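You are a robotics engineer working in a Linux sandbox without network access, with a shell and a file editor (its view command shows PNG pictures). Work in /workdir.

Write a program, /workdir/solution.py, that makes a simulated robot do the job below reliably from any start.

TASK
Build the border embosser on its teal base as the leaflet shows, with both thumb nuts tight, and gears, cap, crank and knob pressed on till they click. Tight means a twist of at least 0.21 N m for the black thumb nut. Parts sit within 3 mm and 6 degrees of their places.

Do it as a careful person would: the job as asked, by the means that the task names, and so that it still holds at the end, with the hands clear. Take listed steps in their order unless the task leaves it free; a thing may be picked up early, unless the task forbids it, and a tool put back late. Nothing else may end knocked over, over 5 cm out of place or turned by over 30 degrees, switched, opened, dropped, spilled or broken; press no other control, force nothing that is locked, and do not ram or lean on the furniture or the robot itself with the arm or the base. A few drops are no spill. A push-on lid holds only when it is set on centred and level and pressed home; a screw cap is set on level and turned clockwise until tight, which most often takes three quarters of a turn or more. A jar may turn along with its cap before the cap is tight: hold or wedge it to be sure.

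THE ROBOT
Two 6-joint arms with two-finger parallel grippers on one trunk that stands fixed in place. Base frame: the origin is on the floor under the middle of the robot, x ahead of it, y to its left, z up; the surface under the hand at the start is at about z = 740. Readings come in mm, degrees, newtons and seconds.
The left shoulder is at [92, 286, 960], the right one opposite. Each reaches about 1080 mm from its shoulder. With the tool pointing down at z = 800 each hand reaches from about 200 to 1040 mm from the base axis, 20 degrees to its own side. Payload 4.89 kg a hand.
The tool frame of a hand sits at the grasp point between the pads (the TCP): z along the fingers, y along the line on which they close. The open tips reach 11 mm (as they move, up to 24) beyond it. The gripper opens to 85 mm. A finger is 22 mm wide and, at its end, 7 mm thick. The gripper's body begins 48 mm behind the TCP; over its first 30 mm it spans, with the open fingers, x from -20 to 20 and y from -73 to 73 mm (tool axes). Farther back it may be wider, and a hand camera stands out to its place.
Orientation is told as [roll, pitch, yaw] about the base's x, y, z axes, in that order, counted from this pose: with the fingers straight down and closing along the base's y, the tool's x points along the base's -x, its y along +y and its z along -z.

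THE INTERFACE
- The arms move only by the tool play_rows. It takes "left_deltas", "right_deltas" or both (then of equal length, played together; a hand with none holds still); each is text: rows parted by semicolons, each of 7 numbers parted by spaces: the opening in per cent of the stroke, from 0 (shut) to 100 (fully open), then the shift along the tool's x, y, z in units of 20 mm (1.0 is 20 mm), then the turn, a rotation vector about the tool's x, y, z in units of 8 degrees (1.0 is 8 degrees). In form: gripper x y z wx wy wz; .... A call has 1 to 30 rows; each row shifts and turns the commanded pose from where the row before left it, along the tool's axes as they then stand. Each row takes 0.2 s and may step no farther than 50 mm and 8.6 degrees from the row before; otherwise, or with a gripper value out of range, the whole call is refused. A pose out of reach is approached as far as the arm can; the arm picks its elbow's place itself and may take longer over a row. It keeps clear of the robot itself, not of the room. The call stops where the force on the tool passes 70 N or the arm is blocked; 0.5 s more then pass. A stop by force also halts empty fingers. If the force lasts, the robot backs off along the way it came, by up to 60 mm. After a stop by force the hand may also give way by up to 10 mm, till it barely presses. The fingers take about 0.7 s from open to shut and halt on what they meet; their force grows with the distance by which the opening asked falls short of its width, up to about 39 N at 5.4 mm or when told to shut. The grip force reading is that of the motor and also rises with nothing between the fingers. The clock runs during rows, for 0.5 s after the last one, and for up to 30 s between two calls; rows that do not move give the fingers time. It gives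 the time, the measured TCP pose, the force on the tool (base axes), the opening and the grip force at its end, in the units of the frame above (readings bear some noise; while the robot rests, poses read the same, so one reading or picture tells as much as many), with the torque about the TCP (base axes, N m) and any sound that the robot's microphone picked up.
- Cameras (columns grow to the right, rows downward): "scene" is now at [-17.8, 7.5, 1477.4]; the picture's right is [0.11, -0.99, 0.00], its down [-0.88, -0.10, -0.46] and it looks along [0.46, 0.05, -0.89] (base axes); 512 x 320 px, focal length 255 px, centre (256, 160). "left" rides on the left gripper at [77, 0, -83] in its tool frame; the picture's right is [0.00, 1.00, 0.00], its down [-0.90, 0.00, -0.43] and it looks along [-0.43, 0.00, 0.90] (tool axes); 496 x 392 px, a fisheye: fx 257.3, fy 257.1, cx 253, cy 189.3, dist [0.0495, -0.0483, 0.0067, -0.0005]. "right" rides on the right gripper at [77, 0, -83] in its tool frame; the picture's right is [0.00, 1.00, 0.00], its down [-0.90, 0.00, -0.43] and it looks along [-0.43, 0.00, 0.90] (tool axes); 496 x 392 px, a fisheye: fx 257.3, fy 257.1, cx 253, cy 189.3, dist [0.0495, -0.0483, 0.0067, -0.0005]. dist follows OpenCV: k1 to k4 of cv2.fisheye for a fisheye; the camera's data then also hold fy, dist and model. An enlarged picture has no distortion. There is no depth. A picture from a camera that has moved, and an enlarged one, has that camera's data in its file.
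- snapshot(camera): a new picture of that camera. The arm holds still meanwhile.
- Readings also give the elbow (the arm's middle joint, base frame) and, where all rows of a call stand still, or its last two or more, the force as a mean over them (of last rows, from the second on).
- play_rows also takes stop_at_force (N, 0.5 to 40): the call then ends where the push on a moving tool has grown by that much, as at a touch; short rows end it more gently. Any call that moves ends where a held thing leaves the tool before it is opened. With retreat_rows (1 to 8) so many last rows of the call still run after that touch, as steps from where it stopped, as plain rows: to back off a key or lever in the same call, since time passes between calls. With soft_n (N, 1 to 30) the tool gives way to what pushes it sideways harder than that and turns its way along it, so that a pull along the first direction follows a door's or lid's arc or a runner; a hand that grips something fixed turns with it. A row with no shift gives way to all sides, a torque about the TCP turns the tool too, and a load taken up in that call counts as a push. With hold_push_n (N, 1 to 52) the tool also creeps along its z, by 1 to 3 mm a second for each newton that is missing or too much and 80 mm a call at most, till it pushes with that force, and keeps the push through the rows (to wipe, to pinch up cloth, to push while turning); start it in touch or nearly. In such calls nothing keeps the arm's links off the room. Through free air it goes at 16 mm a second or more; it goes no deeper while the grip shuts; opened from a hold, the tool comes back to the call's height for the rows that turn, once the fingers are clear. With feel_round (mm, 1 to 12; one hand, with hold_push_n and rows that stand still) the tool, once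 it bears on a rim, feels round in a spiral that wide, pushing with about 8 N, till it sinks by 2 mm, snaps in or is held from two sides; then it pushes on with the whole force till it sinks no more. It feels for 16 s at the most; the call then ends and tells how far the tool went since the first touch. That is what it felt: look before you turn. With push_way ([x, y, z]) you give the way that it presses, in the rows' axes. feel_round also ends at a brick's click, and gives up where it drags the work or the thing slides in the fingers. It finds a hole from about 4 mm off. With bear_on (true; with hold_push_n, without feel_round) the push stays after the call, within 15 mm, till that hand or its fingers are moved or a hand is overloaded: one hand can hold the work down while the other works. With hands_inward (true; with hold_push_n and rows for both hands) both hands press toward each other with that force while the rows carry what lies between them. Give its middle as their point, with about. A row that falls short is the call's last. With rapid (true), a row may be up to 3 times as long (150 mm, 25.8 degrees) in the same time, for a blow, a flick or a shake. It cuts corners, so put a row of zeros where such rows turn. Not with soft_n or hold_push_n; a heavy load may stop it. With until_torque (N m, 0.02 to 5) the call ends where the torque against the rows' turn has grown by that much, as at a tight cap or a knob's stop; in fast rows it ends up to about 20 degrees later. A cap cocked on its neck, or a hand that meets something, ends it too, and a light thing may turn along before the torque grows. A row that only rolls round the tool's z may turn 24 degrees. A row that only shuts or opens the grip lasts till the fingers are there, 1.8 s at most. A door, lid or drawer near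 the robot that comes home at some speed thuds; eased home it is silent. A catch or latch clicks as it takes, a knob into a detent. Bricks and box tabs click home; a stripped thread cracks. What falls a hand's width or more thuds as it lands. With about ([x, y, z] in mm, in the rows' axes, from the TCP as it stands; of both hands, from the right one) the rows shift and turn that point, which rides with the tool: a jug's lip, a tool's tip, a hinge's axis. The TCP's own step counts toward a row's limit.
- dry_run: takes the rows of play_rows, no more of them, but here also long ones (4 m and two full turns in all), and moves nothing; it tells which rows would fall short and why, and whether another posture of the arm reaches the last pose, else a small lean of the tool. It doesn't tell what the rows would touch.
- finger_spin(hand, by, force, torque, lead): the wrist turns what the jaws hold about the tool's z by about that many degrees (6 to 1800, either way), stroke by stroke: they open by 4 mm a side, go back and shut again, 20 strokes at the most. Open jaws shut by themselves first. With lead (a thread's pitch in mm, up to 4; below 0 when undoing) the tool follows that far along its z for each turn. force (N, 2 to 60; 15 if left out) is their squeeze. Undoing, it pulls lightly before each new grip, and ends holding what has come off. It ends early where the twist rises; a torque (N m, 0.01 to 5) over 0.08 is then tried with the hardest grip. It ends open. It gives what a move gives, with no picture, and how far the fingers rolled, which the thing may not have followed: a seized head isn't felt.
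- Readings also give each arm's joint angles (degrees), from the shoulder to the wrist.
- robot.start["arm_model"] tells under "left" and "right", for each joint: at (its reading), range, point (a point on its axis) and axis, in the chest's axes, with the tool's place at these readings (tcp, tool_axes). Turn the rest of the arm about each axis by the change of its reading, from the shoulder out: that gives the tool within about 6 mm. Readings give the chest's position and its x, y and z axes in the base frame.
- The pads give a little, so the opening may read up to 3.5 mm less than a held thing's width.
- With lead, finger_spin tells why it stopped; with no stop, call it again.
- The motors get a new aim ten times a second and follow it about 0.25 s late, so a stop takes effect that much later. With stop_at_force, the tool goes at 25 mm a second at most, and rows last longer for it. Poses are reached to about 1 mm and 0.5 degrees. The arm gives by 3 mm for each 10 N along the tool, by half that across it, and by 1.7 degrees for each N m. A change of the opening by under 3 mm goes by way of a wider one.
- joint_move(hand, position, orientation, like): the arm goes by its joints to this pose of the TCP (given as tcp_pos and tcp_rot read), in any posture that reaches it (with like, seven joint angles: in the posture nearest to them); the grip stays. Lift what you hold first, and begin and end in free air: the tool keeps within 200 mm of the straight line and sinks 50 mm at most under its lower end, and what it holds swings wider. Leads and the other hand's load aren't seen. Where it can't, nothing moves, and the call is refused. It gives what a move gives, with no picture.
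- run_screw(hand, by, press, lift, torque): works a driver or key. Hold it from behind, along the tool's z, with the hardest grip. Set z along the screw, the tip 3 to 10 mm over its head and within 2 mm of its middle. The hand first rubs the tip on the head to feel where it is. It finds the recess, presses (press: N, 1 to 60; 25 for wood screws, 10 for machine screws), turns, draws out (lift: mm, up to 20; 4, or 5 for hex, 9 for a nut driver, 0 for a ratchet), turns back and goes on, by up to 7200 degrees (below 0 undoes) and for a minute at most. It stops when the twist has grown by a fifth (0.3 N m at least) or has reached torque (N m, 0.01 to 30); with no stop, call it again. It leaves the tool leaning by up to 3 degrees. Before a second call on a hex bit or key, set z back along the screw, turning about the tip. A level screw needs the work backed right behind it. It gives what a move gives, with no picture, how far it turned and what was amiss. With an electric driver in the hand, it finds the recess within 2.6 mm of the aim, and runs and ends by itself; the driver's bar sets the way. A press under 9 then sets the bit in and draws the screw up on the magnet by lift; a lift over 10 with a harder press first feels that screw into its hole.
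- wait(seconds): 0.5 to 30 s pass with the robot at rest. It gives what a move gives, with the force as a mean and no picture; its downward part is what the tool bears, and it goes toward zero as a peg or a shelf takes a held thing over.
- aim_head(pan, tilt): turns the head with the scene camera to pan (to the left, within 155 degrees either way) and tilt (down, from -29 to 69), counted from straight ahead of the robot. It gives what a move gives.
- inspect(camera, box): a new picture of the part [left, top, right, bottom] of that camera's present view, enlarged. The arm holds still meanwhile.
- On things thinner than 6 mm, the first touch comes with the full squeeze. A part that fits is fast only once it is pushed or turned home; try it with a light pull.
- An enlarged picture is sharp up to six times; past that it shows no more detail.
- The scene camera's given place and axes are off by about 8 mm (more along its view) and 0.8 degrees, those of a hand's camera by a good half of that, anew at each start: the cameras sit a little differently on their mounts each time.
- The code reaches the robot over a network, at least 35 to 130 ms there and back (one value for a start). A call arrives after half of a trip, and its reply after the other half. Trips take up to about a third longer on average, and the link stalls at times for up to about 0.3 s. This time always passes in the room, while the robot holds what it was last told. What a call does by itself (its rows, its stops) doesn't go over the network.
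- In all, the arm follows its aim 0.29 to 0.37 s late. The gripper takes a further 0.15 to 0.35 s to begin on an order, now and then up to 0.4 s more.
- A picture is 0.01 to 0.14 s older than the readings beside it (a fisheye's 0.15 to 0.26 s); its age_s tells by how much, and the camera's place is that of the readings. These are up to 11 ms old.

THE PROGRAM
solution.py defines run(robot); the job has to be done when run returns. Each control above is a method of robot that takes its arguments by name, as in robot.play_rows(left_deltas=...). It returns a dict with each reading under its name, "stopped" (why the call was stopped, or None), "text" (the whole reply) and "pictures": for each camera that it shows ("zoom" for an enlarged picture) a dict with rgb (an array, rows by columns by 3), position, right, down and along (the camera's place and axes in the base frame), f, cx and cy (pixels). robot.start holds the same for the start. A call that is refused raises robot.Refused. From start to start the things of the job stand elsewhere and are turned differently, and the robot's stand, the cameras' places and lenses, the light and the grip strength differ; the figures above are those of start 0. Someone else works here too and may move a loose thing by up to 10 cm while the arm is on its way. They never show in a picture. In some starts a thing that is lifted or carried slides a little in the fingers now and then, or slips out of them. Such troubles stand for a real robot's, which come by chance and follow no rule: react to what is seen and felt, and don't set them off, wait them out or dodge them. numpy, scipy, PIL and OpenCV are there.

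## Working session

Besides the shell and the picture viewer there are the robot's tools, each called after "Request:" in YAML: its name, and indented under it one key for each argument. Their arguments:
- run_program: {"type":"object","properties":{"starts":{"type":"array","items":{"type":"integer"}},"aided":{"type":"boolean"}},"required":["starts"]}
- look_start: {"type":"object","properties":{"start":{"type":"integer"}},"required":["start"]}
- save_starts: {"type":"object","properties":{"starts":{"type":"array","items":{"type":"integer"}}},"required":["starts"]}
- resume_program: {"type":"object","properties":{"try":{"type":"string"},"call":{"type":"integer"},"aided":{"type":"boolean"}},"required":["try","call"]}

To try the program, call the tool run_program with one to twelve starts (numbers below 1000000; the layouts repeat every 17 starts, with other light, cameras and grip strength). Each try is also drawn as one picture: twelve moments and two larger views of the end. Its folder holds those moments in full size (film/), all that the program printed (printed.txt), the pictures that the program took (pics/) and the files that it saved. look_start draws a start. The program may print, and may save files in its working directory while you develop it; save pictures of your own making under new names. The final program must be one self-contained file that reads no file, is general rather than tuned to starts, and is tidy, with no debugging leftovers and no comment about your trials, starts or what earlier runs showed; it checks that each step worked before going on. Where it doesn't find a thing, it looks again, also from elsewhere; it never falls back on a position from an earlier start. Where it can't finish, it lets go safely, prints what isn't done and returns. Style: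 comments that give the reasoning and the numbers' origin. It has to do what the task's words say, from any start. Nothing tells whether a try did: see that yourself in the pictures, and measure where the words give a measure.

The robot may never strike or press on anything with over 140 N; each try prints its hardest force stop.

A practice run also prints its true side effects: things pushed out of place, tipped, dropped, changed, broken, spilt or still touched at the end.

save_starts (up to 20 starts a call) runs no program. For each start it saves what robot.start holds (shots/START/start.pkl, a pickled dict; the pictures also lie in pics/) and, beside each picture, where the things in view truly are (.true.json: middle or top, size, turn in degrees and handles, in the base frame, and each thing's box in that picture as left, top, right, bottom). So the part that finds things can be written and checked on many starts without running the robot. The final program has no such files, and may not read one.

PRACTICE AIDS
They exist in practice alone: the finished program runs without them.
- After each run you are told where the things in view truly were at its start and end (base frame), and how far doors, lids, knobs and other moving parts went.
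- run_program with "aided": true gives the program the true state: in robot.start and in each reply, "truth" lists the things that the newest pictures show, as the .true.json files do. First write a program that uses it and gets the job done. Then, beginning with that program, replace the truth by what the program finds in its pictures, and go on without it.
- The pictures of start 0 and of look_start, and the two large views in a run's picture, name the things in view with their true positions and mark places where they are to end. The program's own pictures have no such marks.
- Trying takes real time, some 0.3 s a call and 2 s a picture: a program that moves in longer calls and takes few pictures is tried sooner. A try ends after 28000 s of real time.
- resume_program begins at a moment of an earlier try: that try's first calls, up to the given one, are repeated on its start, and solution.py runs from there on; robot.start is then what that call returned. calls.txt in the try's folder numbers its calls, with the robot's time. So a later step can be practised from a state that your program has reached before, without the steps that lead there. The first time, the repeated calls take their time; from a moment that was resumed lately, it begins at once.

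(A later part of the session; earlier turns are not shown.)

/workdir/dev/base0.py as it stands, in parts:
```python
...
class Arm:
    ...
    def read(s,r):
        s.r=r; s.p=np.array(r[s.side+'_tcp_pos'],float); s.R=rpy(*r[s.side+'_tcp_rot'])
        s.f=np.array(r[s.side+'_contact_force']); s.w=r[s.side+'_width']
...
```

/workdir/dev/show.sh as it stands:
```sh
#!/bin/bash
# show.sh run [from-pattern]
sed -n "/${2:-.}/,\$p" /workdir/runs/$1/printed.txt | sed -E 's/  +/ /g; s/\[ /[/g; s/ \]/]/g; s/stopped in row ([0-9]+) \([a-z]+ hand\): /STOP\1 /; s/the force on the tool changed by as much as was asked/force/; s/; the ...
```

```bash
cd /workdir && F='^ *[0-9]* k[0-9]* \(down\|gate\|hover\|gripped\|===\|plan\|examined\|in hand \[\|seated\|in seat\|pressed\|calib\|spun\|sighted\|set down\|felt\)'; for s in 62 63 58 61; do echo "#### $s"; dev/show.sh 018_start$s . 170 | grep -v "$F"; done; echo; dev/show.sh 018_start56 . 200 | head -42
```

```text
#### 62
 166 k1 survey [('black roller', 1), ('brass roller', 1), ('bridge', 1), ('bush', 4), ('cap', 1), ('crank', 1), ('guide', 2), ('knob', 1), ('orange gear', 1), ('spacer', 
far guide: the fingers did not get down to the guide
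 276 k15 look round [-103.32 168.76 134.84]
far guide: the fingers did not get down to the guide
 298 k18 look round [-111.42 164.97 128.86]
 374 k28 aside [10. -420. 2.] 0.0
near guide: the fingers did not get down to the guide
 398 k31 look round [8.65 -416.55 115.86]
right spacer: the fingers did not get down to the spacer
 671 k58 look round [-142.56 -67.83 78.34]
 723 k62 aside [-10. -419.97 2.] 0.0
right spacer: the fingers did not get down to the spacer
 781 k65 look round [-8.45 -419.16 113.96]
right spacer: the fingers did not get down to the spacer
 825 k68 look round [-8.25 -418.16 119.06]
right spacer: the fingers did not get down to the spacer
 865 k71 look round [-11.64 -422.96 121.16]
 1260 k96 aside [10. 373.3 7.21] 63.0
 1311 k100 aside [9.96 399.98 2.] 0.0
right bush in the bridge: the fingers did not get down to the bush
 1357 k103 look round [9.91 400.34 111.14]
right thumb nut: the fingers did not get down to the thumb nut
 1878 k119 look round [-64.44 341.9 106.06]
orange gear: the fingers did not get down to the orange gear
 2232 k128 look round [-0.53 -289.66 123.96]
 2294 k133 ['heard: snap']
yellow gear: the fingers did not get down to the yellow gear
 2320 k136 look round [-247.22 172.79 100.04]
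yellow gear: the fingers did not get down to the yellow gear
 2345 k139 look round [-248.02 168.69 105.74]
 2377 k142 in hand SLID [2.18 -0.11 1.92] 5.66 0.89 0.88 17.2
 2377 k143 aside [-70.06 180.03 13.] 0.0
yellow gear: the fingers did not get down to the yellow gear
 2410 k146 look round [-70.72 177.56 126.44]
yellow gear: the fingers did not get down to the yellow gear
 2430 k149 look round [-70.62 180.16 113.34]
 2481 k154 ['heard: snap']
cap: the fingers did not get down to the cap
 2500 k157 look round [-165.76 -70.23 79.74]
 2528 k160 in hand SLID [-1.37 0.06 2.13] 0.09 0.85 0.99 15.1
 2528 k161 aside [-149.97 380. 14.] 180.0
 2559 k165 aside [-44.8 -143. 20.93] 90.0
 2600 k169 aside [-150.03 -380. 2.] 0.0
cap: the fingers did not get down to the cap
 2621 k172 look round [-69.66 -402.7 60.26]
 2638 k176 aside [-73. -425.2 9.93] 90.0
 2661 k180 aside [-70.03 380. 2.] 0.0
 2709 k186 ['heard: snap']
crank: the fingers did not get down to the crank
 2726 k189 look round [34.81 -347.43 104.26]
crank: the fingers did not get down to the crank
 2742 k192 look round [34.69 -349.06 112.14]
 2789 k197 ['heard: snap']
 2862 k204 ['heard: snap']
 2862 k204 crank off [1.75 -0.3 0.63]
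The embosser is built.
#### 63
 165 k1 survey [('black roller', 1), ('brass roller', 1), ('bridge', 1), ('bush', 4), ('cap', 1), ('crank', 1), ('guide', 2), ('knob', 1), ('orange gear', 1), ('spacer', 
 327 k22 aside [10. -380. 2.] 0.0
 883 k71 aside [-63.5 -143.75 23.42] 90.0
 967 k75 aside [-50.04 379.98 2.] 0.0
right bush in the bridge: the fingers missed the bush
 1023 k78 look round [-50.52 380.02 101.9]
 1624 k101 aside [9.94 -380. 2.] 0.0
 2041 k112 ['heard: snap']
 2094 k117 ['heard: snap']
 2154 k123 ['heard: snap']
 2228 k128 ['heard: snap']
 2263 k132 aside [-50.04 -140.02 13.] 0.0
 2334 k138 ['heard: snap']
 2334 k138 crank off [-0.64 1.23 0.75]
The embosser is built.
#### 58
 159 k1 survey [('black roller', 1), ('brass roller', 1), ('bridge', 1), ('bush', 4), ('cap', 1), ('crank', 1), ('guide', 2), ('knob', 1), ('orange gear', 1), ('spacer', 
right bush in the base: the right hand did not get there: STOP7 the held thing left the tool (rebased)
 218 k10 look round [-57.1 -292.93 165.62]
 341 k26 aside [-70. 160. 13.] 0.0
 747 k68 aside [9.96 419.98 2.] 0.0
 949 k79 aside [-10.02 379.96 2.] 0.0
 1531 k96 aside [-126.86 285.44 18.47] 44.0
 1959 k106 in hand SLID [0.02 0.07 2.67] -0.15 0.89 0.64 17.3
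 1985 k108 ['heard: snap']
 2042 k113 ['heard: snap']
 2103 k119 ['heard: snap']
 2174 k124 ['heard: snap']
 2232 k130 ['heard: snap']
 2232 k130 crank off [0.27 -0.27 0.5]
The embosser is built.
#### 61
 165 k1 survey [('black roller', 1), ('brass roller', 1), ('bridge', 1), ('bush', 4), ('cap', 1), ('crank', 1), ('guide', 2), ('knob', 1), ('orange gear', 1), ('spacer', 
 385 k29 in hand SLID [0.22 -0.02 -2.38] 0.49 0.9 0.36 7.5
 467 k40 aside [-150.03 -380. 2.] 0.0
 537 k50 aside [-150.03 -380. 2.] 0.0
right spacer: the fingers did not get down to the spacer
 562 k53 look round [-153.14 -381.26 122.61]
 973 k78 aside [-150.04 -380. 2.] 0.0
 1590 k95 aside [43.64 -380. 7.55] 44.0
 1633 k99 aside [49.94 -380. 2.] 0.0
orange gear: the fingers missed the orange gear
 2031 k108 look round [-74.47 -298.73 114.51]
 2081 k113 ['heard: snap']
 2145 k118 ['heard: snap']
 2209 k124 ['heard: snap']
 2255 k128 aside [19.64 -380. 5.03] 20.0
 2326 k134 ['heard: snap']
 2385 k140 ['heard: snap']
 2385 k140 crank off [1.24 -1.69 0.53]
The embosser is built.

 19 k0 calibrated left 7 0.16 [427.19 -19.91 739.97] [0.02 -0.1 0.09] [4.43 2.7 -0.92 0.3 -0.12 -0.11]
 58 k0 calibrated right 7 0.16 [427.4 -20.09 739.89] [-0.03 -0.19 -0.01] [0.22 0.32 5.95 -0.78 0.18 -0.03]
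 159 k1 survey [('black roller', 1), ('brass roller', 1), ('bridge', 1), ('bush', 3), ('cap', 1), ('crank', 1), ('guide', 2), ('knob', 1), ('orange gear', 1), ('spacer', 2), ('thumb nut', 2), ('yellow
 159 k1 === step 0 left bush in the base after call 64
 176 k2 examined bush [13.09 -161.04 18.52] 0 [('bush', array([-0.21, -0.18, 0.01]), 0, 0.93, 0.65)]
 176 k2 plan left True 20.8 0 9.5 5 2.41
 179 k2 hover [-0.01 0.01 0.05] 0.89
left bush in the base: the fingers did not get down to the bush
 182 k3 look round [14.01 -164.59 123.13]
 198 k5 examined bush [13.22 -160.99 18.51] 0 []
 198 k5 look round [13.22 -160.99 18.51]
 212 k7 examined bush [13.23 -161.05 18.51] 0 []
 212 k7 look round [13.23 -161.05 18.51]
 231 k9 examined bush [-233.8 160.71 7.47] 0 [('bush', array([-0.05, -0.06, -0.05]), 0, 0.93, 0.84)]
 231 k9 plan left True 20.8 0 9.5 5 2.38
 234 k9 hover [-0.51 0.13 -0.01] 0.98
 239 k10 gripped 20.8 20.8 25.9 [-2.11 -1.46 -0.48] [-0.6 -0.3 0.1]
 242 k10 in hand [-0.14 -0.37 -0.1] -0.08 0.96 0.7 20.8
 247 k11 in hand [-0.27 -0.31 -0.2] -0.06 0.95 0.49 20.8
 250 k12 gate 9 [-0.24 0.45 0.32] [0.6 -0.7 -0.2]
 252 k12 down 5 [0.36 1.25 9.42] [0.8 -0.3 0.2] STOP8 the force on the tool changed 
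 263 k12 felt [0.66 -0.75 -0.38] STOP3 it sank and bears again, or is held from two sides (rebased)
 264 k12 down -2.5 [0.46 -0.55 -0.28] [-1. 1.3 0.4] STOP2 the force on the tool changed 
 266 k12 in hand [0.1 -0.44 -0.] -0.05 0.96 0.3 20.8
 266 k13 seated? [0.3 -0.41 -0.27] 0.16
 272 k13 in seat [-0.19 0.03 1.17] 0.48 0.96
 272 k14 === step 1 right bush in the base after call 121
 281 k15 examined bush [13.34 -161.08 18.53] 0 []
 281 k15 look round [13.34 -161.08 18.53]
 296 k17 examined bush [13.25 -161.02 18.51] 0 []
 296 k17 look round [13.25 -161.02 18.51]
 311 k19 examined bush [13.16 -160.85 18.52] 0 []
 311 k19 look round [13.16 -160.85 18.52]
 327 k21 examined bush [13.35 -161.09 18.52] 0 []
 327 k21 look round [13.35 -161.09 18.52]
 342 k23 examined bush [13.13 -160.89 18.52] 0 []
 342 k23 look round [13.13 -160.89 18.52]
 356 k25 examined bush [13.24 -160.89 18.53] 0 []
 356 k25 look round [13.24 -160.89 18.53]
 371 k27 examined bush [13.38 -160.93 18.54] 0 []
 371 k27 look round [13.38 -160.93 18.54]
 388 k29 examined bush [13.11 -160.64 18.52] 0 []
```

```bash
cd /workdir && python - <<'E'
import re,glob,numpy as np
for d in sorted(glob.glob('runs/01[58]_*')):
    t=open(d+'/printed.txt').read()
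    o=np.array([[float(x) for x in m.split()] for m in re.findall(r'gripped [\d.]+ [\d.]+ [\d.]+ \[([^\]]*)\]',t)])
    g=np.array([[float(x) for x in m.split()] for m in re.findall(r'gate [\d.]+ \[([^\]]*)\]',t)])
    print(d,len(o),o.mean(0).round(2),o.std(0).round(2),abs(o).max(0),'gate',g.std(0).round(2), re.findall(r'gripped [\d.]+ [\d.]+ ([\d.]+)',t)[:1])
E
dev/show.sh 018_start62 'step 2 far' 200 | head -40; sed -n 1,400p runs/018_start62/calls.txt | sed -n 120,150p
```

```text
runs/015_start35 19 [-0.46  0.02  0.07] [0.78 0.58 0.69] [2.12 1.06 1.34] gate [0.28 0.35 0.47] ['32.0']
runs/015_start38 18 [-0.28 -0.05 -0.26] [0.58 0.59 0.59] [1.3  1.23 1.26] gate [0.27 0.32 0.55] ['24.6']
runs/015_start39 5 [ 0.39  0.66 -7.61] [0.72 0.81 1.27] [1.59 1.94 9.62] gate nan ['31.5']
runs/015_start45 20 [-0.02 -0.22  0.09] [0.69 0.89 0.83] [1.65 2.08 2.32] gate [0.32 0.28 0.57] ['42.2']
runs/018_start51 5 [-0.02 -0.31  0.25] [0.43 0.92 0.43] [0.74 1.32 0.88] gate [0.31 0.31 0.67] ['40.5']
runs/018_start56 1 [-2.11 -1.46 -0.48] [0. 0. 0.] [2.11 1.46 0.48] gate [0. 0. 0.] ['25.9']
runs/018_start58 23 [-0.25  0.01  0.03] [0.57 0.53 0.44] [1.36 1.14 1.19] gate [0.38 0.29 0.42] ['38.8']
runs/018_start61 25 [-0.3  -0.38  0.04] [0.72 0.82 0.83] [1.46 1.85 1.81] gate [0.36 0.39 0.54] ['43.8']
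runs/018_start62 28 [-0.12 -0.19  0.12] [1.03 0.88 0.9 ] [2.08 2.26 2.34] gate [0.4  0.41 0.63] ['36.5']
runs/018_start63 24 [-0.08  0.11 -0.04] [0.76 0.63 0.74] [1.63 1.44 1.82] gate [0.35 0.26 0.62] ['30.9']
 252 k13 === step 2 far guide after call 113
 268 k14 examined guide [-110.73 169.02 35.39] 0 [('guide', array([-0.16, -0.21, 1.73]), 1, 0.66, 0.93)]
 269 k14 plan left True 29.8 0 19.64 5 0.92
 273 k14 hover [-0.22 0.35 -0.08] 0.88
far guide: the fingers did not get down to the guide
 276 k15 look round [-103.32 168.76 134.84]
 291 k17 examined guide [-111. 168.86 35.38] 1 [('guide', array([-0.69, 0.24, 0.07]), 1, 0.81, 0.96)]
 292 k17 plan right True 11.9 0 19.64 5 1.0
 295 k17 hover [-0.3 0.16 -0.01] 0.88
far guide: the fingers did not get down to the guide
 298 k18 look round [-111.42 164.97 128.86]
 314 k20 examined guide [-110.79 169.62 35.75] 1 [('guide', array([-0.23, -0.15, -0.43]), 1, 0.85, 0.99)]
 314 k20 plan right True 29.8 0 19.64 5 1.08
 319 k20 hover [-0.15 -0.26 0.07] 0.87
 325 k21 gripped 29.8 30.3 37.0 [-1.49 0.36 0.22] [1. 0.5 0.5]
 328 k21 in hand [-0.06 -0.01 -0.06] -0.01 0.87 0.97 30.3
 335 k22 in hand [0.48 0.17 -0.29] 0.62 0.87 0.97 30.3
 336 k23 gate 9 [0.37 -0.03 -1.7] [-0.5 -0. -0.2]
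 338 k23 down 5 [-0.23 -0.23 5.4] [1. 2.9 1.1] None
 341 k23 down -2.5 [-0.63 0.27 0.3] [0.2 0.9 -0.5] STOP7 the force on the tool changed
 344 k23 in hand [-0.05 0.13 0.03] -0.31 0.86 0.94 30.3
 344 k24 seated? [-0.43 0.41 0.27] 0.37
 349 k24 in seat [-0.89 0.16 -0.95] 0.52 0.92
 349 k25 === step 3 near guide after call 166
 360 k26 examined guide [-227.01 -227.1 24.24] 0 [('guide', array([-0.42, -0.06, 1.07]), 1, 0.81, 0.76)]
 363 k26 plan right False 29.8 60 8.39 5 5.15
 367 k26 hover [0.26 0.52 -0.04] 0.86
 371 k27 gripped 29.8 29.9 37.0 [0.5 -0.05 -1.2] [0.5 0.1 0.6]
 374 k27 in hand [0.4 -0.09 0.29] -0.61 0.9 0.98 29.9
 374 k28 aside [10. -420. 2.] 0.0
 380 k28 in hand [-0.28 -0.22 0.01] -0.09 0.89 0.89 29.9
 383 k29 set down [1.23 -0.03 -0.92]
 392 k30 examined guide [11.22 -419.94 25.42] 0 [('guide', array([-0.01, -0.21, -0.96]), 1, 0.75, 0.97)]
 392 k30 plan right True 29.8 0 19.64 5 0.93
 395 k30 hover [0.24 -0.03 -0.01] 0.83
near guide: the fingers did not get down to the guide
 398 k31 look round [8.65 -416.55 115.86]
 412 k33 examined guide [11.7 -420.61 24.32] 0 [('guide', array([-0.44, 0.6 , -0.02]), 0, 0.83, 0.93)]
 412 k33 plan right True 11.9 0 24.36 5 1.06
 414 k33 hover [0.75 0.07 0.11] 0.92
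120 227.7 s inspect
121 231.1 s play_rows
122 232.2 s play_rows
123 233.9 s play_rows
124 236.7 s play_rows
125 236.8 s inspect
126 239.3 s play_rows
127 239.4 s inspect
128 243.6 s play_rows
129 247.8 s play_rows
130 247.9 s inspect
131 250.0 s play_rows
132 250.1 s inspect
133 255.4 s play_rows
134 255.5 s inspect
135 258.9 s play_rows
136 260.2 s play_rows
137 262.0 s play_rows
138 265.5 s play_rows
139 268.5 s play_rows
140 268.6 s inspect
141 271.1 s play_rows
142 271.2 s inspect
143 275.0 s play_rows
144 275.1 s inspect
145 277.2 s play_rows
146 277.4 s inspect
147 284.1 s play_rows
148 288.6 s play_rows
149 288.8 s inspect
150 292.1 s play_rows
numpy/_core/_methods.py:222: RuntimeWarning: Degrees of freedom <= 0 for slice
  ret = _var(a, axis=axis, dtype=dtype, out=out, ddof=ddof,
numpy/_core/_methods.py:180: RuntimeWarning: invalid value encountered in divide
  arrmean = um.true_divide(arrmean, div, out=arrmean,
numpy/_core/_methods.py:214: RuntimeWarning: invalid value encountered in scalar divide
  ret = ret.dtype.type(ret / rcount)
```

```bash
cd /workdir; cat dev/k.py
```

```text
"""k.py run idx... : kept views with overlay"""
from geo import *
def kept(run,i):
    f=glob.glob(f'/workdir/runs/{run}/k{int(i):03d}_*.pkl')[0]; tag,vs,p,*r=pickle.load(open(f,'rb')); kept.extra=r and r[0]
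    return tag,[unpack(v) for v in vs],p and LP([p])[0]
if __name__=='__main__':
    ims=[]
    for a in sys.argv[1:]:
        if '_' in a: run=a; continue
        tag,vs,p=kept(run,a)
        for v in vs:
            im=draw(v,[p] if p else LP(kept.extra['loose']) if kept.extra else [],1); im=cv2.resize(im,(400,400),interpolation=cv2.INTER_AREA) if im.shape[0]==im.shape[1] else cv2.resize(cv2.copyMakeBorder(im,0,max(im.shape)-im.shape[0],0,max(im.shape)-im.shape[1],0),(400,400)); cv2.putText(im,f'{a} {tag}',(3,12),0,.45,(255,0,0)); ims.append(im)
    mont(ims,'/workdir/tmp/s.png',4,1)
```

```bash
cd /workdir && export OMP_NUM_THREADS=1 && python dev/k.py 018_start56 2 4 5 6 15 16 && cat src/30_fit.py
```

```text
# ---------------------------------------------------------------------------------------------
# Finding parts: shapes are laid over the pictures, and moved till edges and colours agree
# ---------------------------------------------------------------------------------------------

class Part(Body):
    def __init__(self, kind, pose):
        super().__init__(kind.shape, pose)
        self.kind = kind
        self.score = self.edge_score = self.sharp = self.coloured = self.distinct = 0.0

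    @property
    def lowest(self):
        return self.pose(self.shape.hull)[:, 2].min()

    def overlaps(self, other, depth=3):
        if np.linalg.norm(self.centre - other.centre) > self.shape.reach + other.shape.reach:
            return False
        return any(a.shape.distance(a.pose.local(b.pose(b.shape.core))).min() < 1 - depth / 2
                   for a, b in ((self, other), (other, self)))


class Silhouette(Body):
    """Hides all that falls on it in a picture, in front or behind, for that is explained."""

    def hides(self, eye, points, shrink=None):
        return super().hides(eye, 2 * points - eye, -0.8)


def in_the_way(view, body, others):
    """Those of the others, and of the fingers, that could hide some of the body."""
    way = body.centre - view.eye
    near = []
    for other in others:
        share = np.clip((other.centre - view.eye) @ way / (way @ way), 0, 1.2)
        off = np.linalg.norm(view.eye + share * way - other.centre)
        if other is not body and off < other.shape.reach + body.shape.reach:
            near.append(other)
    return near + view.blockers


def unhidden(view, points, blockers, shrink=0.4):
    seen = view.inside(view.project(points))
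    for blocker in blockers:
        seen &= ~blocker.hides(view.eye, points, shrink)
    return seen


def seen_edges(view, body, blockers=None):
    points, tangents = body.shape.edges(body.pose.local(view.eye))
    points, tangents = body.pose(points), tangents @ body.pose.R.T
    if blockers is None:
        return points, tangents
    seen = unhidden(view, points, blockers)
    return points[seen], tangents[seen]


def seen_faces(view, body, blockers=None):
    """Points spread evenly over the body's picture, their materials, and the area of each."""
    cell = body.shape.cell
    corners = view.project(body.pose(body.shape.hull))
    step = cell / view.pixel_size(body.centre)
    lo, hi = np.maximum(corners.min(0), -view.size), np.minimum(corners.max(0), 2 * view.size)
    pixels = np.stack(np.meshgrid(*map(np.arange, lo + step / 2, hi, (step, step))), -1)
    rays = view.rays(pixels.reshape(-1, 2))
    depths = body.shape.hits(body.pose.local(view.eye), body.pose.local(view.eye + rays), 0.6)
    hit = np.isfinite(depths.min(1))
    points = view.eye + rays[hit] * depths[hit].min(1, keepdims=True)
    colours = np.array(body.shape.colours)[depths[hit].argmin(1)]
    if "white" in body.shape.colours and np.linalg.norm(body.centre - view.eye) > 175:
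        # Unless the hand shades it, white that faces up is brighter than steel or the table.
        up = body.shape.distance(body.pose.local(points + 2 * Z)) > 1
        colours = np.where(up, "lit white", colours)
    if blockers is not None:
        seen = unhidden(view, points, blockers)
        points, colours = points[seen], colours[seen]
    return points, colours, cell ** 2


# A millimetre of edge that is found counts as much as this many square millimetres of colour.
AREA_PER_EDGE = 6.0
# An edge of the shape that is not in the picture counts against it by this share.
MISSING_EDGE = 0.35


def edge_lengths(view, body, points, tangents):
    return body.shape.step * np.linalg.norm(np.cross(tangents, unit(points - view.eye)), axis=1)


def looked_up(image, pixels, shifts, layers=0):
    """The image's values at the pixels, for each shift."""
    height, width = image.shape[-2:]
    at, by = (np.rint(p).astype(np.intp) @ (1, width) for p in (pixels, shifts))
    return image.take(at + layers * height * width + by[:, None], mode="clip")


def edge_support(view, points, tangents, shifts, tolerance):
    """For each shift and point, from 0 to 1: is there an edge that runs the same way?"""
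    normals = view.normals(points, tangents)
    layers = np.rint(np.degrees(np.arctan2(normals[:, 1], normals[:, 0])) / 22.5).astype(int) % 8
    far = looked_up(view.edge_distance, view.project(points), shifts, layers)
    return cv2.LUT(far, np.exp(-0.5 * (np.arange(256, dtype=np.float32) / (4 * tolerance)) ** 2))


def agreement(view, body, shifts, tolerance, blockers=None):
    """How well the body agrees with the picture when moved across it by each shift (px)."""
    points, tangents = seen_edges(view, body, blockers)
    total = np.zeros(len(shifts))
    if len(points):
        support = edge_support(view, points, tangents, shifts,
                               float(max(tolerance / view.pixel_size(body.centre), 1.5)))
        total += (support - MISSING_EDGE) @ edge_lengths(view, body, points, tangents).astype(np.float32)
    points, colours, area = seen_faces(view, body, blockers)
    for colour in set(colours):
        evidence = looked_up(view.speaks_for(colour), view.project(points[colours == colour]) / 2, shifts / 2)
        total += evidence.sum(1) * area / AREA_PER_EDGE
    return total


def square_of_shifts(reach, step):
    steps = np.arange(-(reach // step), reach // step + 1) * step
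    return np.stack(np.meshgrid(steps, steps), -1).reshape(-1, 2)


def judge(part, views, others):
    """Sets the part's score, the share of its edges that are found (sharp), and the shares of
    its faces that have its colour (coloured) and differ from what is behind (distinct)."""
    scores, found, length, faces = [], 0, 1e-6, []
    for view in views:
        blockers = in_the_way(view, part, others)
        points, tangents = seen_edges(view, part, blockers)
        if len(points) < 8:
            continue
        size = view.pixel_size(part.centre)
        edges, normals, contrast = view.find_edges(points, tangents, max(1.5, 0.8 / size))
        miss = ((edges - view.project(points)) * normals).sum(1) / max(1.0, 0.45 / size)
        support = np.exp(-0.5 * miss ** 2) * np.clip((contrast - 1.5) / 5, 0, 1)
        lengths = edge_lengths(view, part, points, tangents)
        x, y = np.rint(view.project(points)).astype(int).T
        lengths[view.board_rim[y, x] & (abs(tangents[:, :2]).max(1) > 0.96)] *= 0.15
        score = (support - MISSING_EDGE) @ lengths
        found, length = found + support @ lengths, length + lengths.sum()
        points, colours, area = seen_faces(view, part, blockers)
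        for colour in set(colours):
            x, y = (view.project(points[colours == colour]) / 2).astype(int).T
            evidence = view.speaks_for(colour)[y, x].astype(float)
            score += evidence.sum() * area / AREA_PER_EDGE
            faces.append(evidence)
        scores.append(score)
    part.score = sum(scores) / max(len(scores), 1)
    part.edge_score = (found - MISSING_EDGE * length) / max(len(scores), 1)
    faces = np.concatenate(faces + [[-1]])
    part.sharp, part.coloured, part.distinct = found / length, (faces > -0.5).mean(), (faces > 0.4).mean()
    return part


def pose_step(sightings, about, stiffness, pull=np.zeros(6)):
    """The small motion that brings model edges onto the edges found; the stiffness holds each
    of its shifts and turns near pull."""
    rows, misses, scales = [], [], []
    for view, reach, points, found, normals, contrast in sightings:
        use = contrast > 3
        points, found, normals = points[use], found[use], normals[use]
        q = view.pose.local(points)
        slope = np.column_stack([normals, -(normals * q[:, :2]).sum(1) / q[:, 2]])
        slope = (slope * view.f / q[:, 2:]) @ view.pose.R.T
        rows.append(np.hstack([slope, np.radians(np.cross(points - about, slope))]))
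        misses.append(((found - view.project(points)) * normals).sum(1))
        scales.append(max(0.5, reach / 3) * np.sqrt(1 + 8 / contrast[use]))
    rows, misses, scales = map(np.concatenate, (rows, misses, scales))
    step = np.zeros(6)
    for leniency in (4, 2, 2, 2):
        # Neighbouring points err alike, hence the small weight; far-off ones count less still.
        weights = 0.25 / scales ** 2 / (1 + ((misses - rows @ step) / (leniency * scales)) ** 2) ** 2
        step = np.linalg.solve(rows.T * weights @ rows + stiffness,
                               rows.T @ (weights * misses) + stiffness @ pull)
    return Pose().turned(step[3:], about).shifted(step[:3])


def springs(shifts, turns, R=np.eye(3)):
    """The stiffness that goes with these spreads along and about the axes R."""
    frame = np.kron(np.eye(2), R)
    return frame @ np.diag(1 / np.r_[shifts, turns] ** 2.0) @ frame.T


RESTING = springs((5, 5, 0.1), (0.3, 0.3, 15))
FREE = springs((5, 5, 4), (12, 12, 15))


def fit(part, views, others, stiffness, reaches=(2.5, 1.8, 1.2, 0.8, 0.6), prior=None, pivot=None):
    """The part moved till its edges lie on those of the pictures. The stiffness holds it near
    the prior pose; it acts on the pivot, a point of the part."""
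    part, prior = Part(part.kind, part.pose), prior or part.pose
    pivot = part.shape.centre if pivot is None else pivot
    blockers = [in_the_way(view, part, others) for view in views]
    for reach in reaches:
        sightings = []
        for view, near in zip(views, blockers):
            points, tangents = seen_edges(view, part, near)
            pixels = max(1.5, reach / view.pixel_size(part.centre))
            if len(points) >= 8:
                sightings.append((view, pixels, points, *view.find_edges(points, tangents, pixels)))
        if sightings:
            about = part.pose(pivot)
            pull = np.r_[prior(pivot) - about, turn_vector(prior.R @ part.pose.R.T)]
            part.pose = pose_step(sightings, about, stiffness, pull) @ part.pose
    return judge(part, views, others)


def best_of(parts):
    return max(parts, key=lambda part: part.score)


def share_in_sight(view, part, others):
    points, _ = seen_edges(view, part)
    return unhidden(view, points, in_the_way(view, part, others)).mean()


def resting(kind, R, place, level):
    """The part turned by R, with its middle over place and its lowest point on the level."""
    t = place - R @ kind.shape.centre
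    return Part(kind, Pose(R, (t[0], t[1], level - (kind.shape.hull @ R[2]).min())))


def levels_near(part):
    return sorted(set(ground(part.centre + 1.3 * (part.pose(part.shape.hull) - part.centre))))


def on_sight_line(view, pixel, kind, R, level):
    height = resting(kind, R, np.zeros(3), level).centre[2]
    return resting(kind, R, view.on_level(pixel, height), level)


def misfit(part, others):
    """By how much the part would float or sink into what is round it."""
    gap = clearance(part.pose(part.shape.skin)[None], 0, others)[0]
    return max(abs(gap) - 1, 0)


def fit_loose(part, views, others):
    """Fits a part that lies about. The pictures tell a small part's tilt only to a few degrees,
    so a plain rest on the level is preferred wherever it fits nearly as well."""
    part = fit(part, views, others[1:], FREE)
    options = [part]
    for rest in part.kind.rests:
        R = part.pose.R
        if part.kind.period:
            down = min((rest[2], rest[2] * (-1, -1, 1))[:360 // part.kind.period],
                       key=lambda way: -way @ R[2])
        else:
            down = np.r_[unit(R[2, :2] + 1e-6) * np.hypot(*rest[2, :2]), rest[2, 2]]
        off = angle_between(down, R[2])
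        if off < 14:
            R = turn(off * unit(np.cross(R @ down, Z))) @ R
            level = min(levels_near(part), key=lambda z: abs(z - part.lowest))
            options.append(fit(resting(part.kind, R, part.centre, level), views, others[1:],
                               RESTING, (1.2, 0.8, 0.6)))
            options[-1].score += 0.07 * abs(options[-1].score)
    for option in options:
        option.score -= 6 * misfit(option, others)
    return best_of(options)


def search(kind, view, pixels, views, others):
    """The best ways in which a part of this kind can lie with its middle on one of the pixels."""
    middle = pixels.mean(0)
    level = ground(view.on_level(middle, BOARD_TOP))
    guesses = []
    for R in kind.orientations:
        totals = agreement(view, on_sight_line(view, middle, kind, R, level), pixels - middle, 1.3)
        guesses.append((totals.max(), pixels[totals.argmax()], R))
    # The three best guesses, and the best at each tilt, as one picture tells tilts badly apart.
    guesses.sort(key=lambda guess: -guess[0])
    found, tilts = [], set()
    for k, (total, pixel, R) in enumerate(guesses):
        tilt = round(R[2, 2], 2), round(R[2, 1], 2)
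        if (k < 3 or tilt not in tilts) and total > max(8, 0.6 * guesses[0][0]):
            for level in levels_near(on_sight_line(view, pixel, kind, R, level)):
                found.append(fit_loose(on_sight_line(view, pixel, kind, R, level), views, others))
        tilts.add(tilt)
    return found


def blobs(view, known):
    """The patches of the picture that neither the bare table nor the known bodies explain."""
    pixels = view.grid(2)
    far = (view.eye + 2000 * view.rays(pixels)).reshape(-1, 3)
    edges = cv2.dilate(view.creases[0].astype(np.uint8), np.ones((2, 2)))[::2, ::2]
    lines, covered = view.board_rim[::2, ::2].astype(np.uint8), np.zeros_like(edges)
    for body in FIXTURES[2:-1] + known:
        outline = cv2.convexHull((view.project(body.pose(body.shape.hull)) / 2).clip(-999, 999).astype(np.int32))
        cv2.fillConvexPoly(lines, outline, 1)
        cv2.polylines(lines, [outline], True, 1, 5)
        if isinstance(body, Part):
            cv2.fillConvexPoly(covered, outline, 1)
            cv2.polylines(covered, [outline], True, 1, 3)
    coloured = np.maximum.reduce([view.speaks_for(c) for c in ("bronze", "yellow", "red", "black", "white")])
    coloured = cv2.morphologyEx((coloured > 0.5).astype(np.uint8), cv2.MORPH_OPEN, np.ones((4, 4)))
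    mask = (edges & ~lines | coloured & ~covered) & view.over_table
    mask[view.blockers[0].hides(view.eye, far, -2).reshape(mask.shape)] = 0
    size = 2 * view.pixel_size(view.on_level(view.centre, 0))
    disc = cv2.getStructuringElement(cv2.MORPH_ELLIPSE, (int(8 / size) | 1,) * 2)
    solid = ndimage.binary_fill_holes(cv2.morphologyEx(mask, cv2.MORPH_CLOSE, disc))
    solid = cv2.morphologyEx(solid.astype(np.uint8), cv2.MORPH_OPEN, disc)
    labels, count = ndimage.label(cv2.dilate(solid, disc))
    # The smallest part, the cap, covers 190 square mm.
    return [labels == k for k in range(1, count + 1) if solid[labels == k].sum() * size ** 2 > 70]


def candidates(kinds, view, views, known):
    """All that the view's unexplained patches could be."""
    found = []
    for patch in blobs(view, known):
        pixels = view.grid(2)[patch]
        spot = view.on_level(pixels.mean(0), BOARD_TOP)
        seeing = [v for v in views if v.inside(v.project(spot), -20)]
        size = 2 * view.pixel_size(spot)
        pixels = pixels[(pixels // 2 % round(1.6 / size + 0.01) == 0).all(1)] if size < 1.2 else pixels
        for kind in kinds:
            pale = kind.colour == "steel"
            fitting = (view.speaks_for(kind.colour)[patch] > (-0.3 if pale else 0.3)).sum() * size ** 2
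            # A part shows at least about a third of its area in its own colour.
            if fitting > max(250 if pale else 60, 0.25 * kind.shape.reach ** 2):
                found += search(kind, view, pixels, seeing, FIXTURES + known)
    return found


def convincing(part, sharp=0.45):
    """Shadows have edges too, and steel's colour: with few edges, a part has to stand out."""
    return (part.sharp > sharp and part.sharp + part.distinct > 0.76 and part.coloured > 0.6
            and part.score > 25)


def find_parts(kinds, leading, views, known, guesses=()):
    """Looks for these kinds in the leading views, and checks them against all views. The best
    candidates that leave each other room win. Steel and white are much like the table, so they
    are looked for where nothing else was; a second round finds what stood next to something."""
    chosen, found = [], list(guesses)
    for pale in (False, True) * 2:
        sort = [kind for kind in kinds if (kind.colour in ("steel", "white")) == pale]
        found += [p for view in leading for p in candidates(sort, view, views, known + chosen)]
        for part in sorted((p for p in found if p.kind in sort), key=lambda part: -part.score):
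            if convincing(part) and not any(part.overlaps(p) for p in known + chosen):
                others = FIXTURES[1:] + [Silhouette(p.shape, p.pose) for p in known + chosen]
                if (max(share_in_sight(v, part, others) for v in views) > 0.6
                        and convincing(judge(part, views, others))):
                    chosen.append(part)
    return chosen


def find_in_hand(view, tool, tip, load, others, pushed):
    """The part in the hand. The pads hold it across, so it can only slide down between them and
    swivel about the line on which they close. The camera lies in that same plane and tells
    depth badly, so the plainest account is preferred. Only a part that was pushed can rise."""
    def guess(slide, swivel):
        pose = (tool @ load.pose).shifted(-slide * Z)
        top = np.clip(tool.local(pose(load.shape.hull))[:, 2].min(), tip - 37, tip)
        pads = tool((top + tip) / 2 * Z)
        part = Part(load.kind, pose.turned(swivel * tool.R[:, 1], pads))
        part.pivot = part.pose.local(pads)
        part.score = agreement(view, part, np.zeros((1, 2)), 1.0, view.blockers)[0] * (top < tip - 1)
        return part

    options = []
    slides, swivels = np.arange(-14 if pushed else 2, 36, 2), np.r_[-75:-30:7, -30:31:3, 37:76:7]
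    for ways, across, down, swivel, worth in (
            ([(0, 0)], 0.3, 0.3, 0.4, 1),
            (itertools.product(slides, [0]), 0.2, 2, 0.4, 0.94),
            (itertools.product([0], swivels), 0.2, 0.2, 4, 0.92),
            (itertools.product(slides, swivels), 0.3, 3, 5, 0.84)):
        stiffness = springs((across, 0.8, down), (1, swivel, 1), tool.R)
        for part in sorted(itertools.starmap(guess, ways), key=lambda part: -part.score)[:4]:
            part = fit(part, [view], others, stiffness, (1.8, 1.2, 0.8, 0.6), pivot=part.pivot)
            # Metal mirrors the fingers and the base here, so edges count more than colour.
            part.score = worth * (0.75 * part.edge_score + 0.25 * part.score)
            options.append(part)
    return best_of(options)
```

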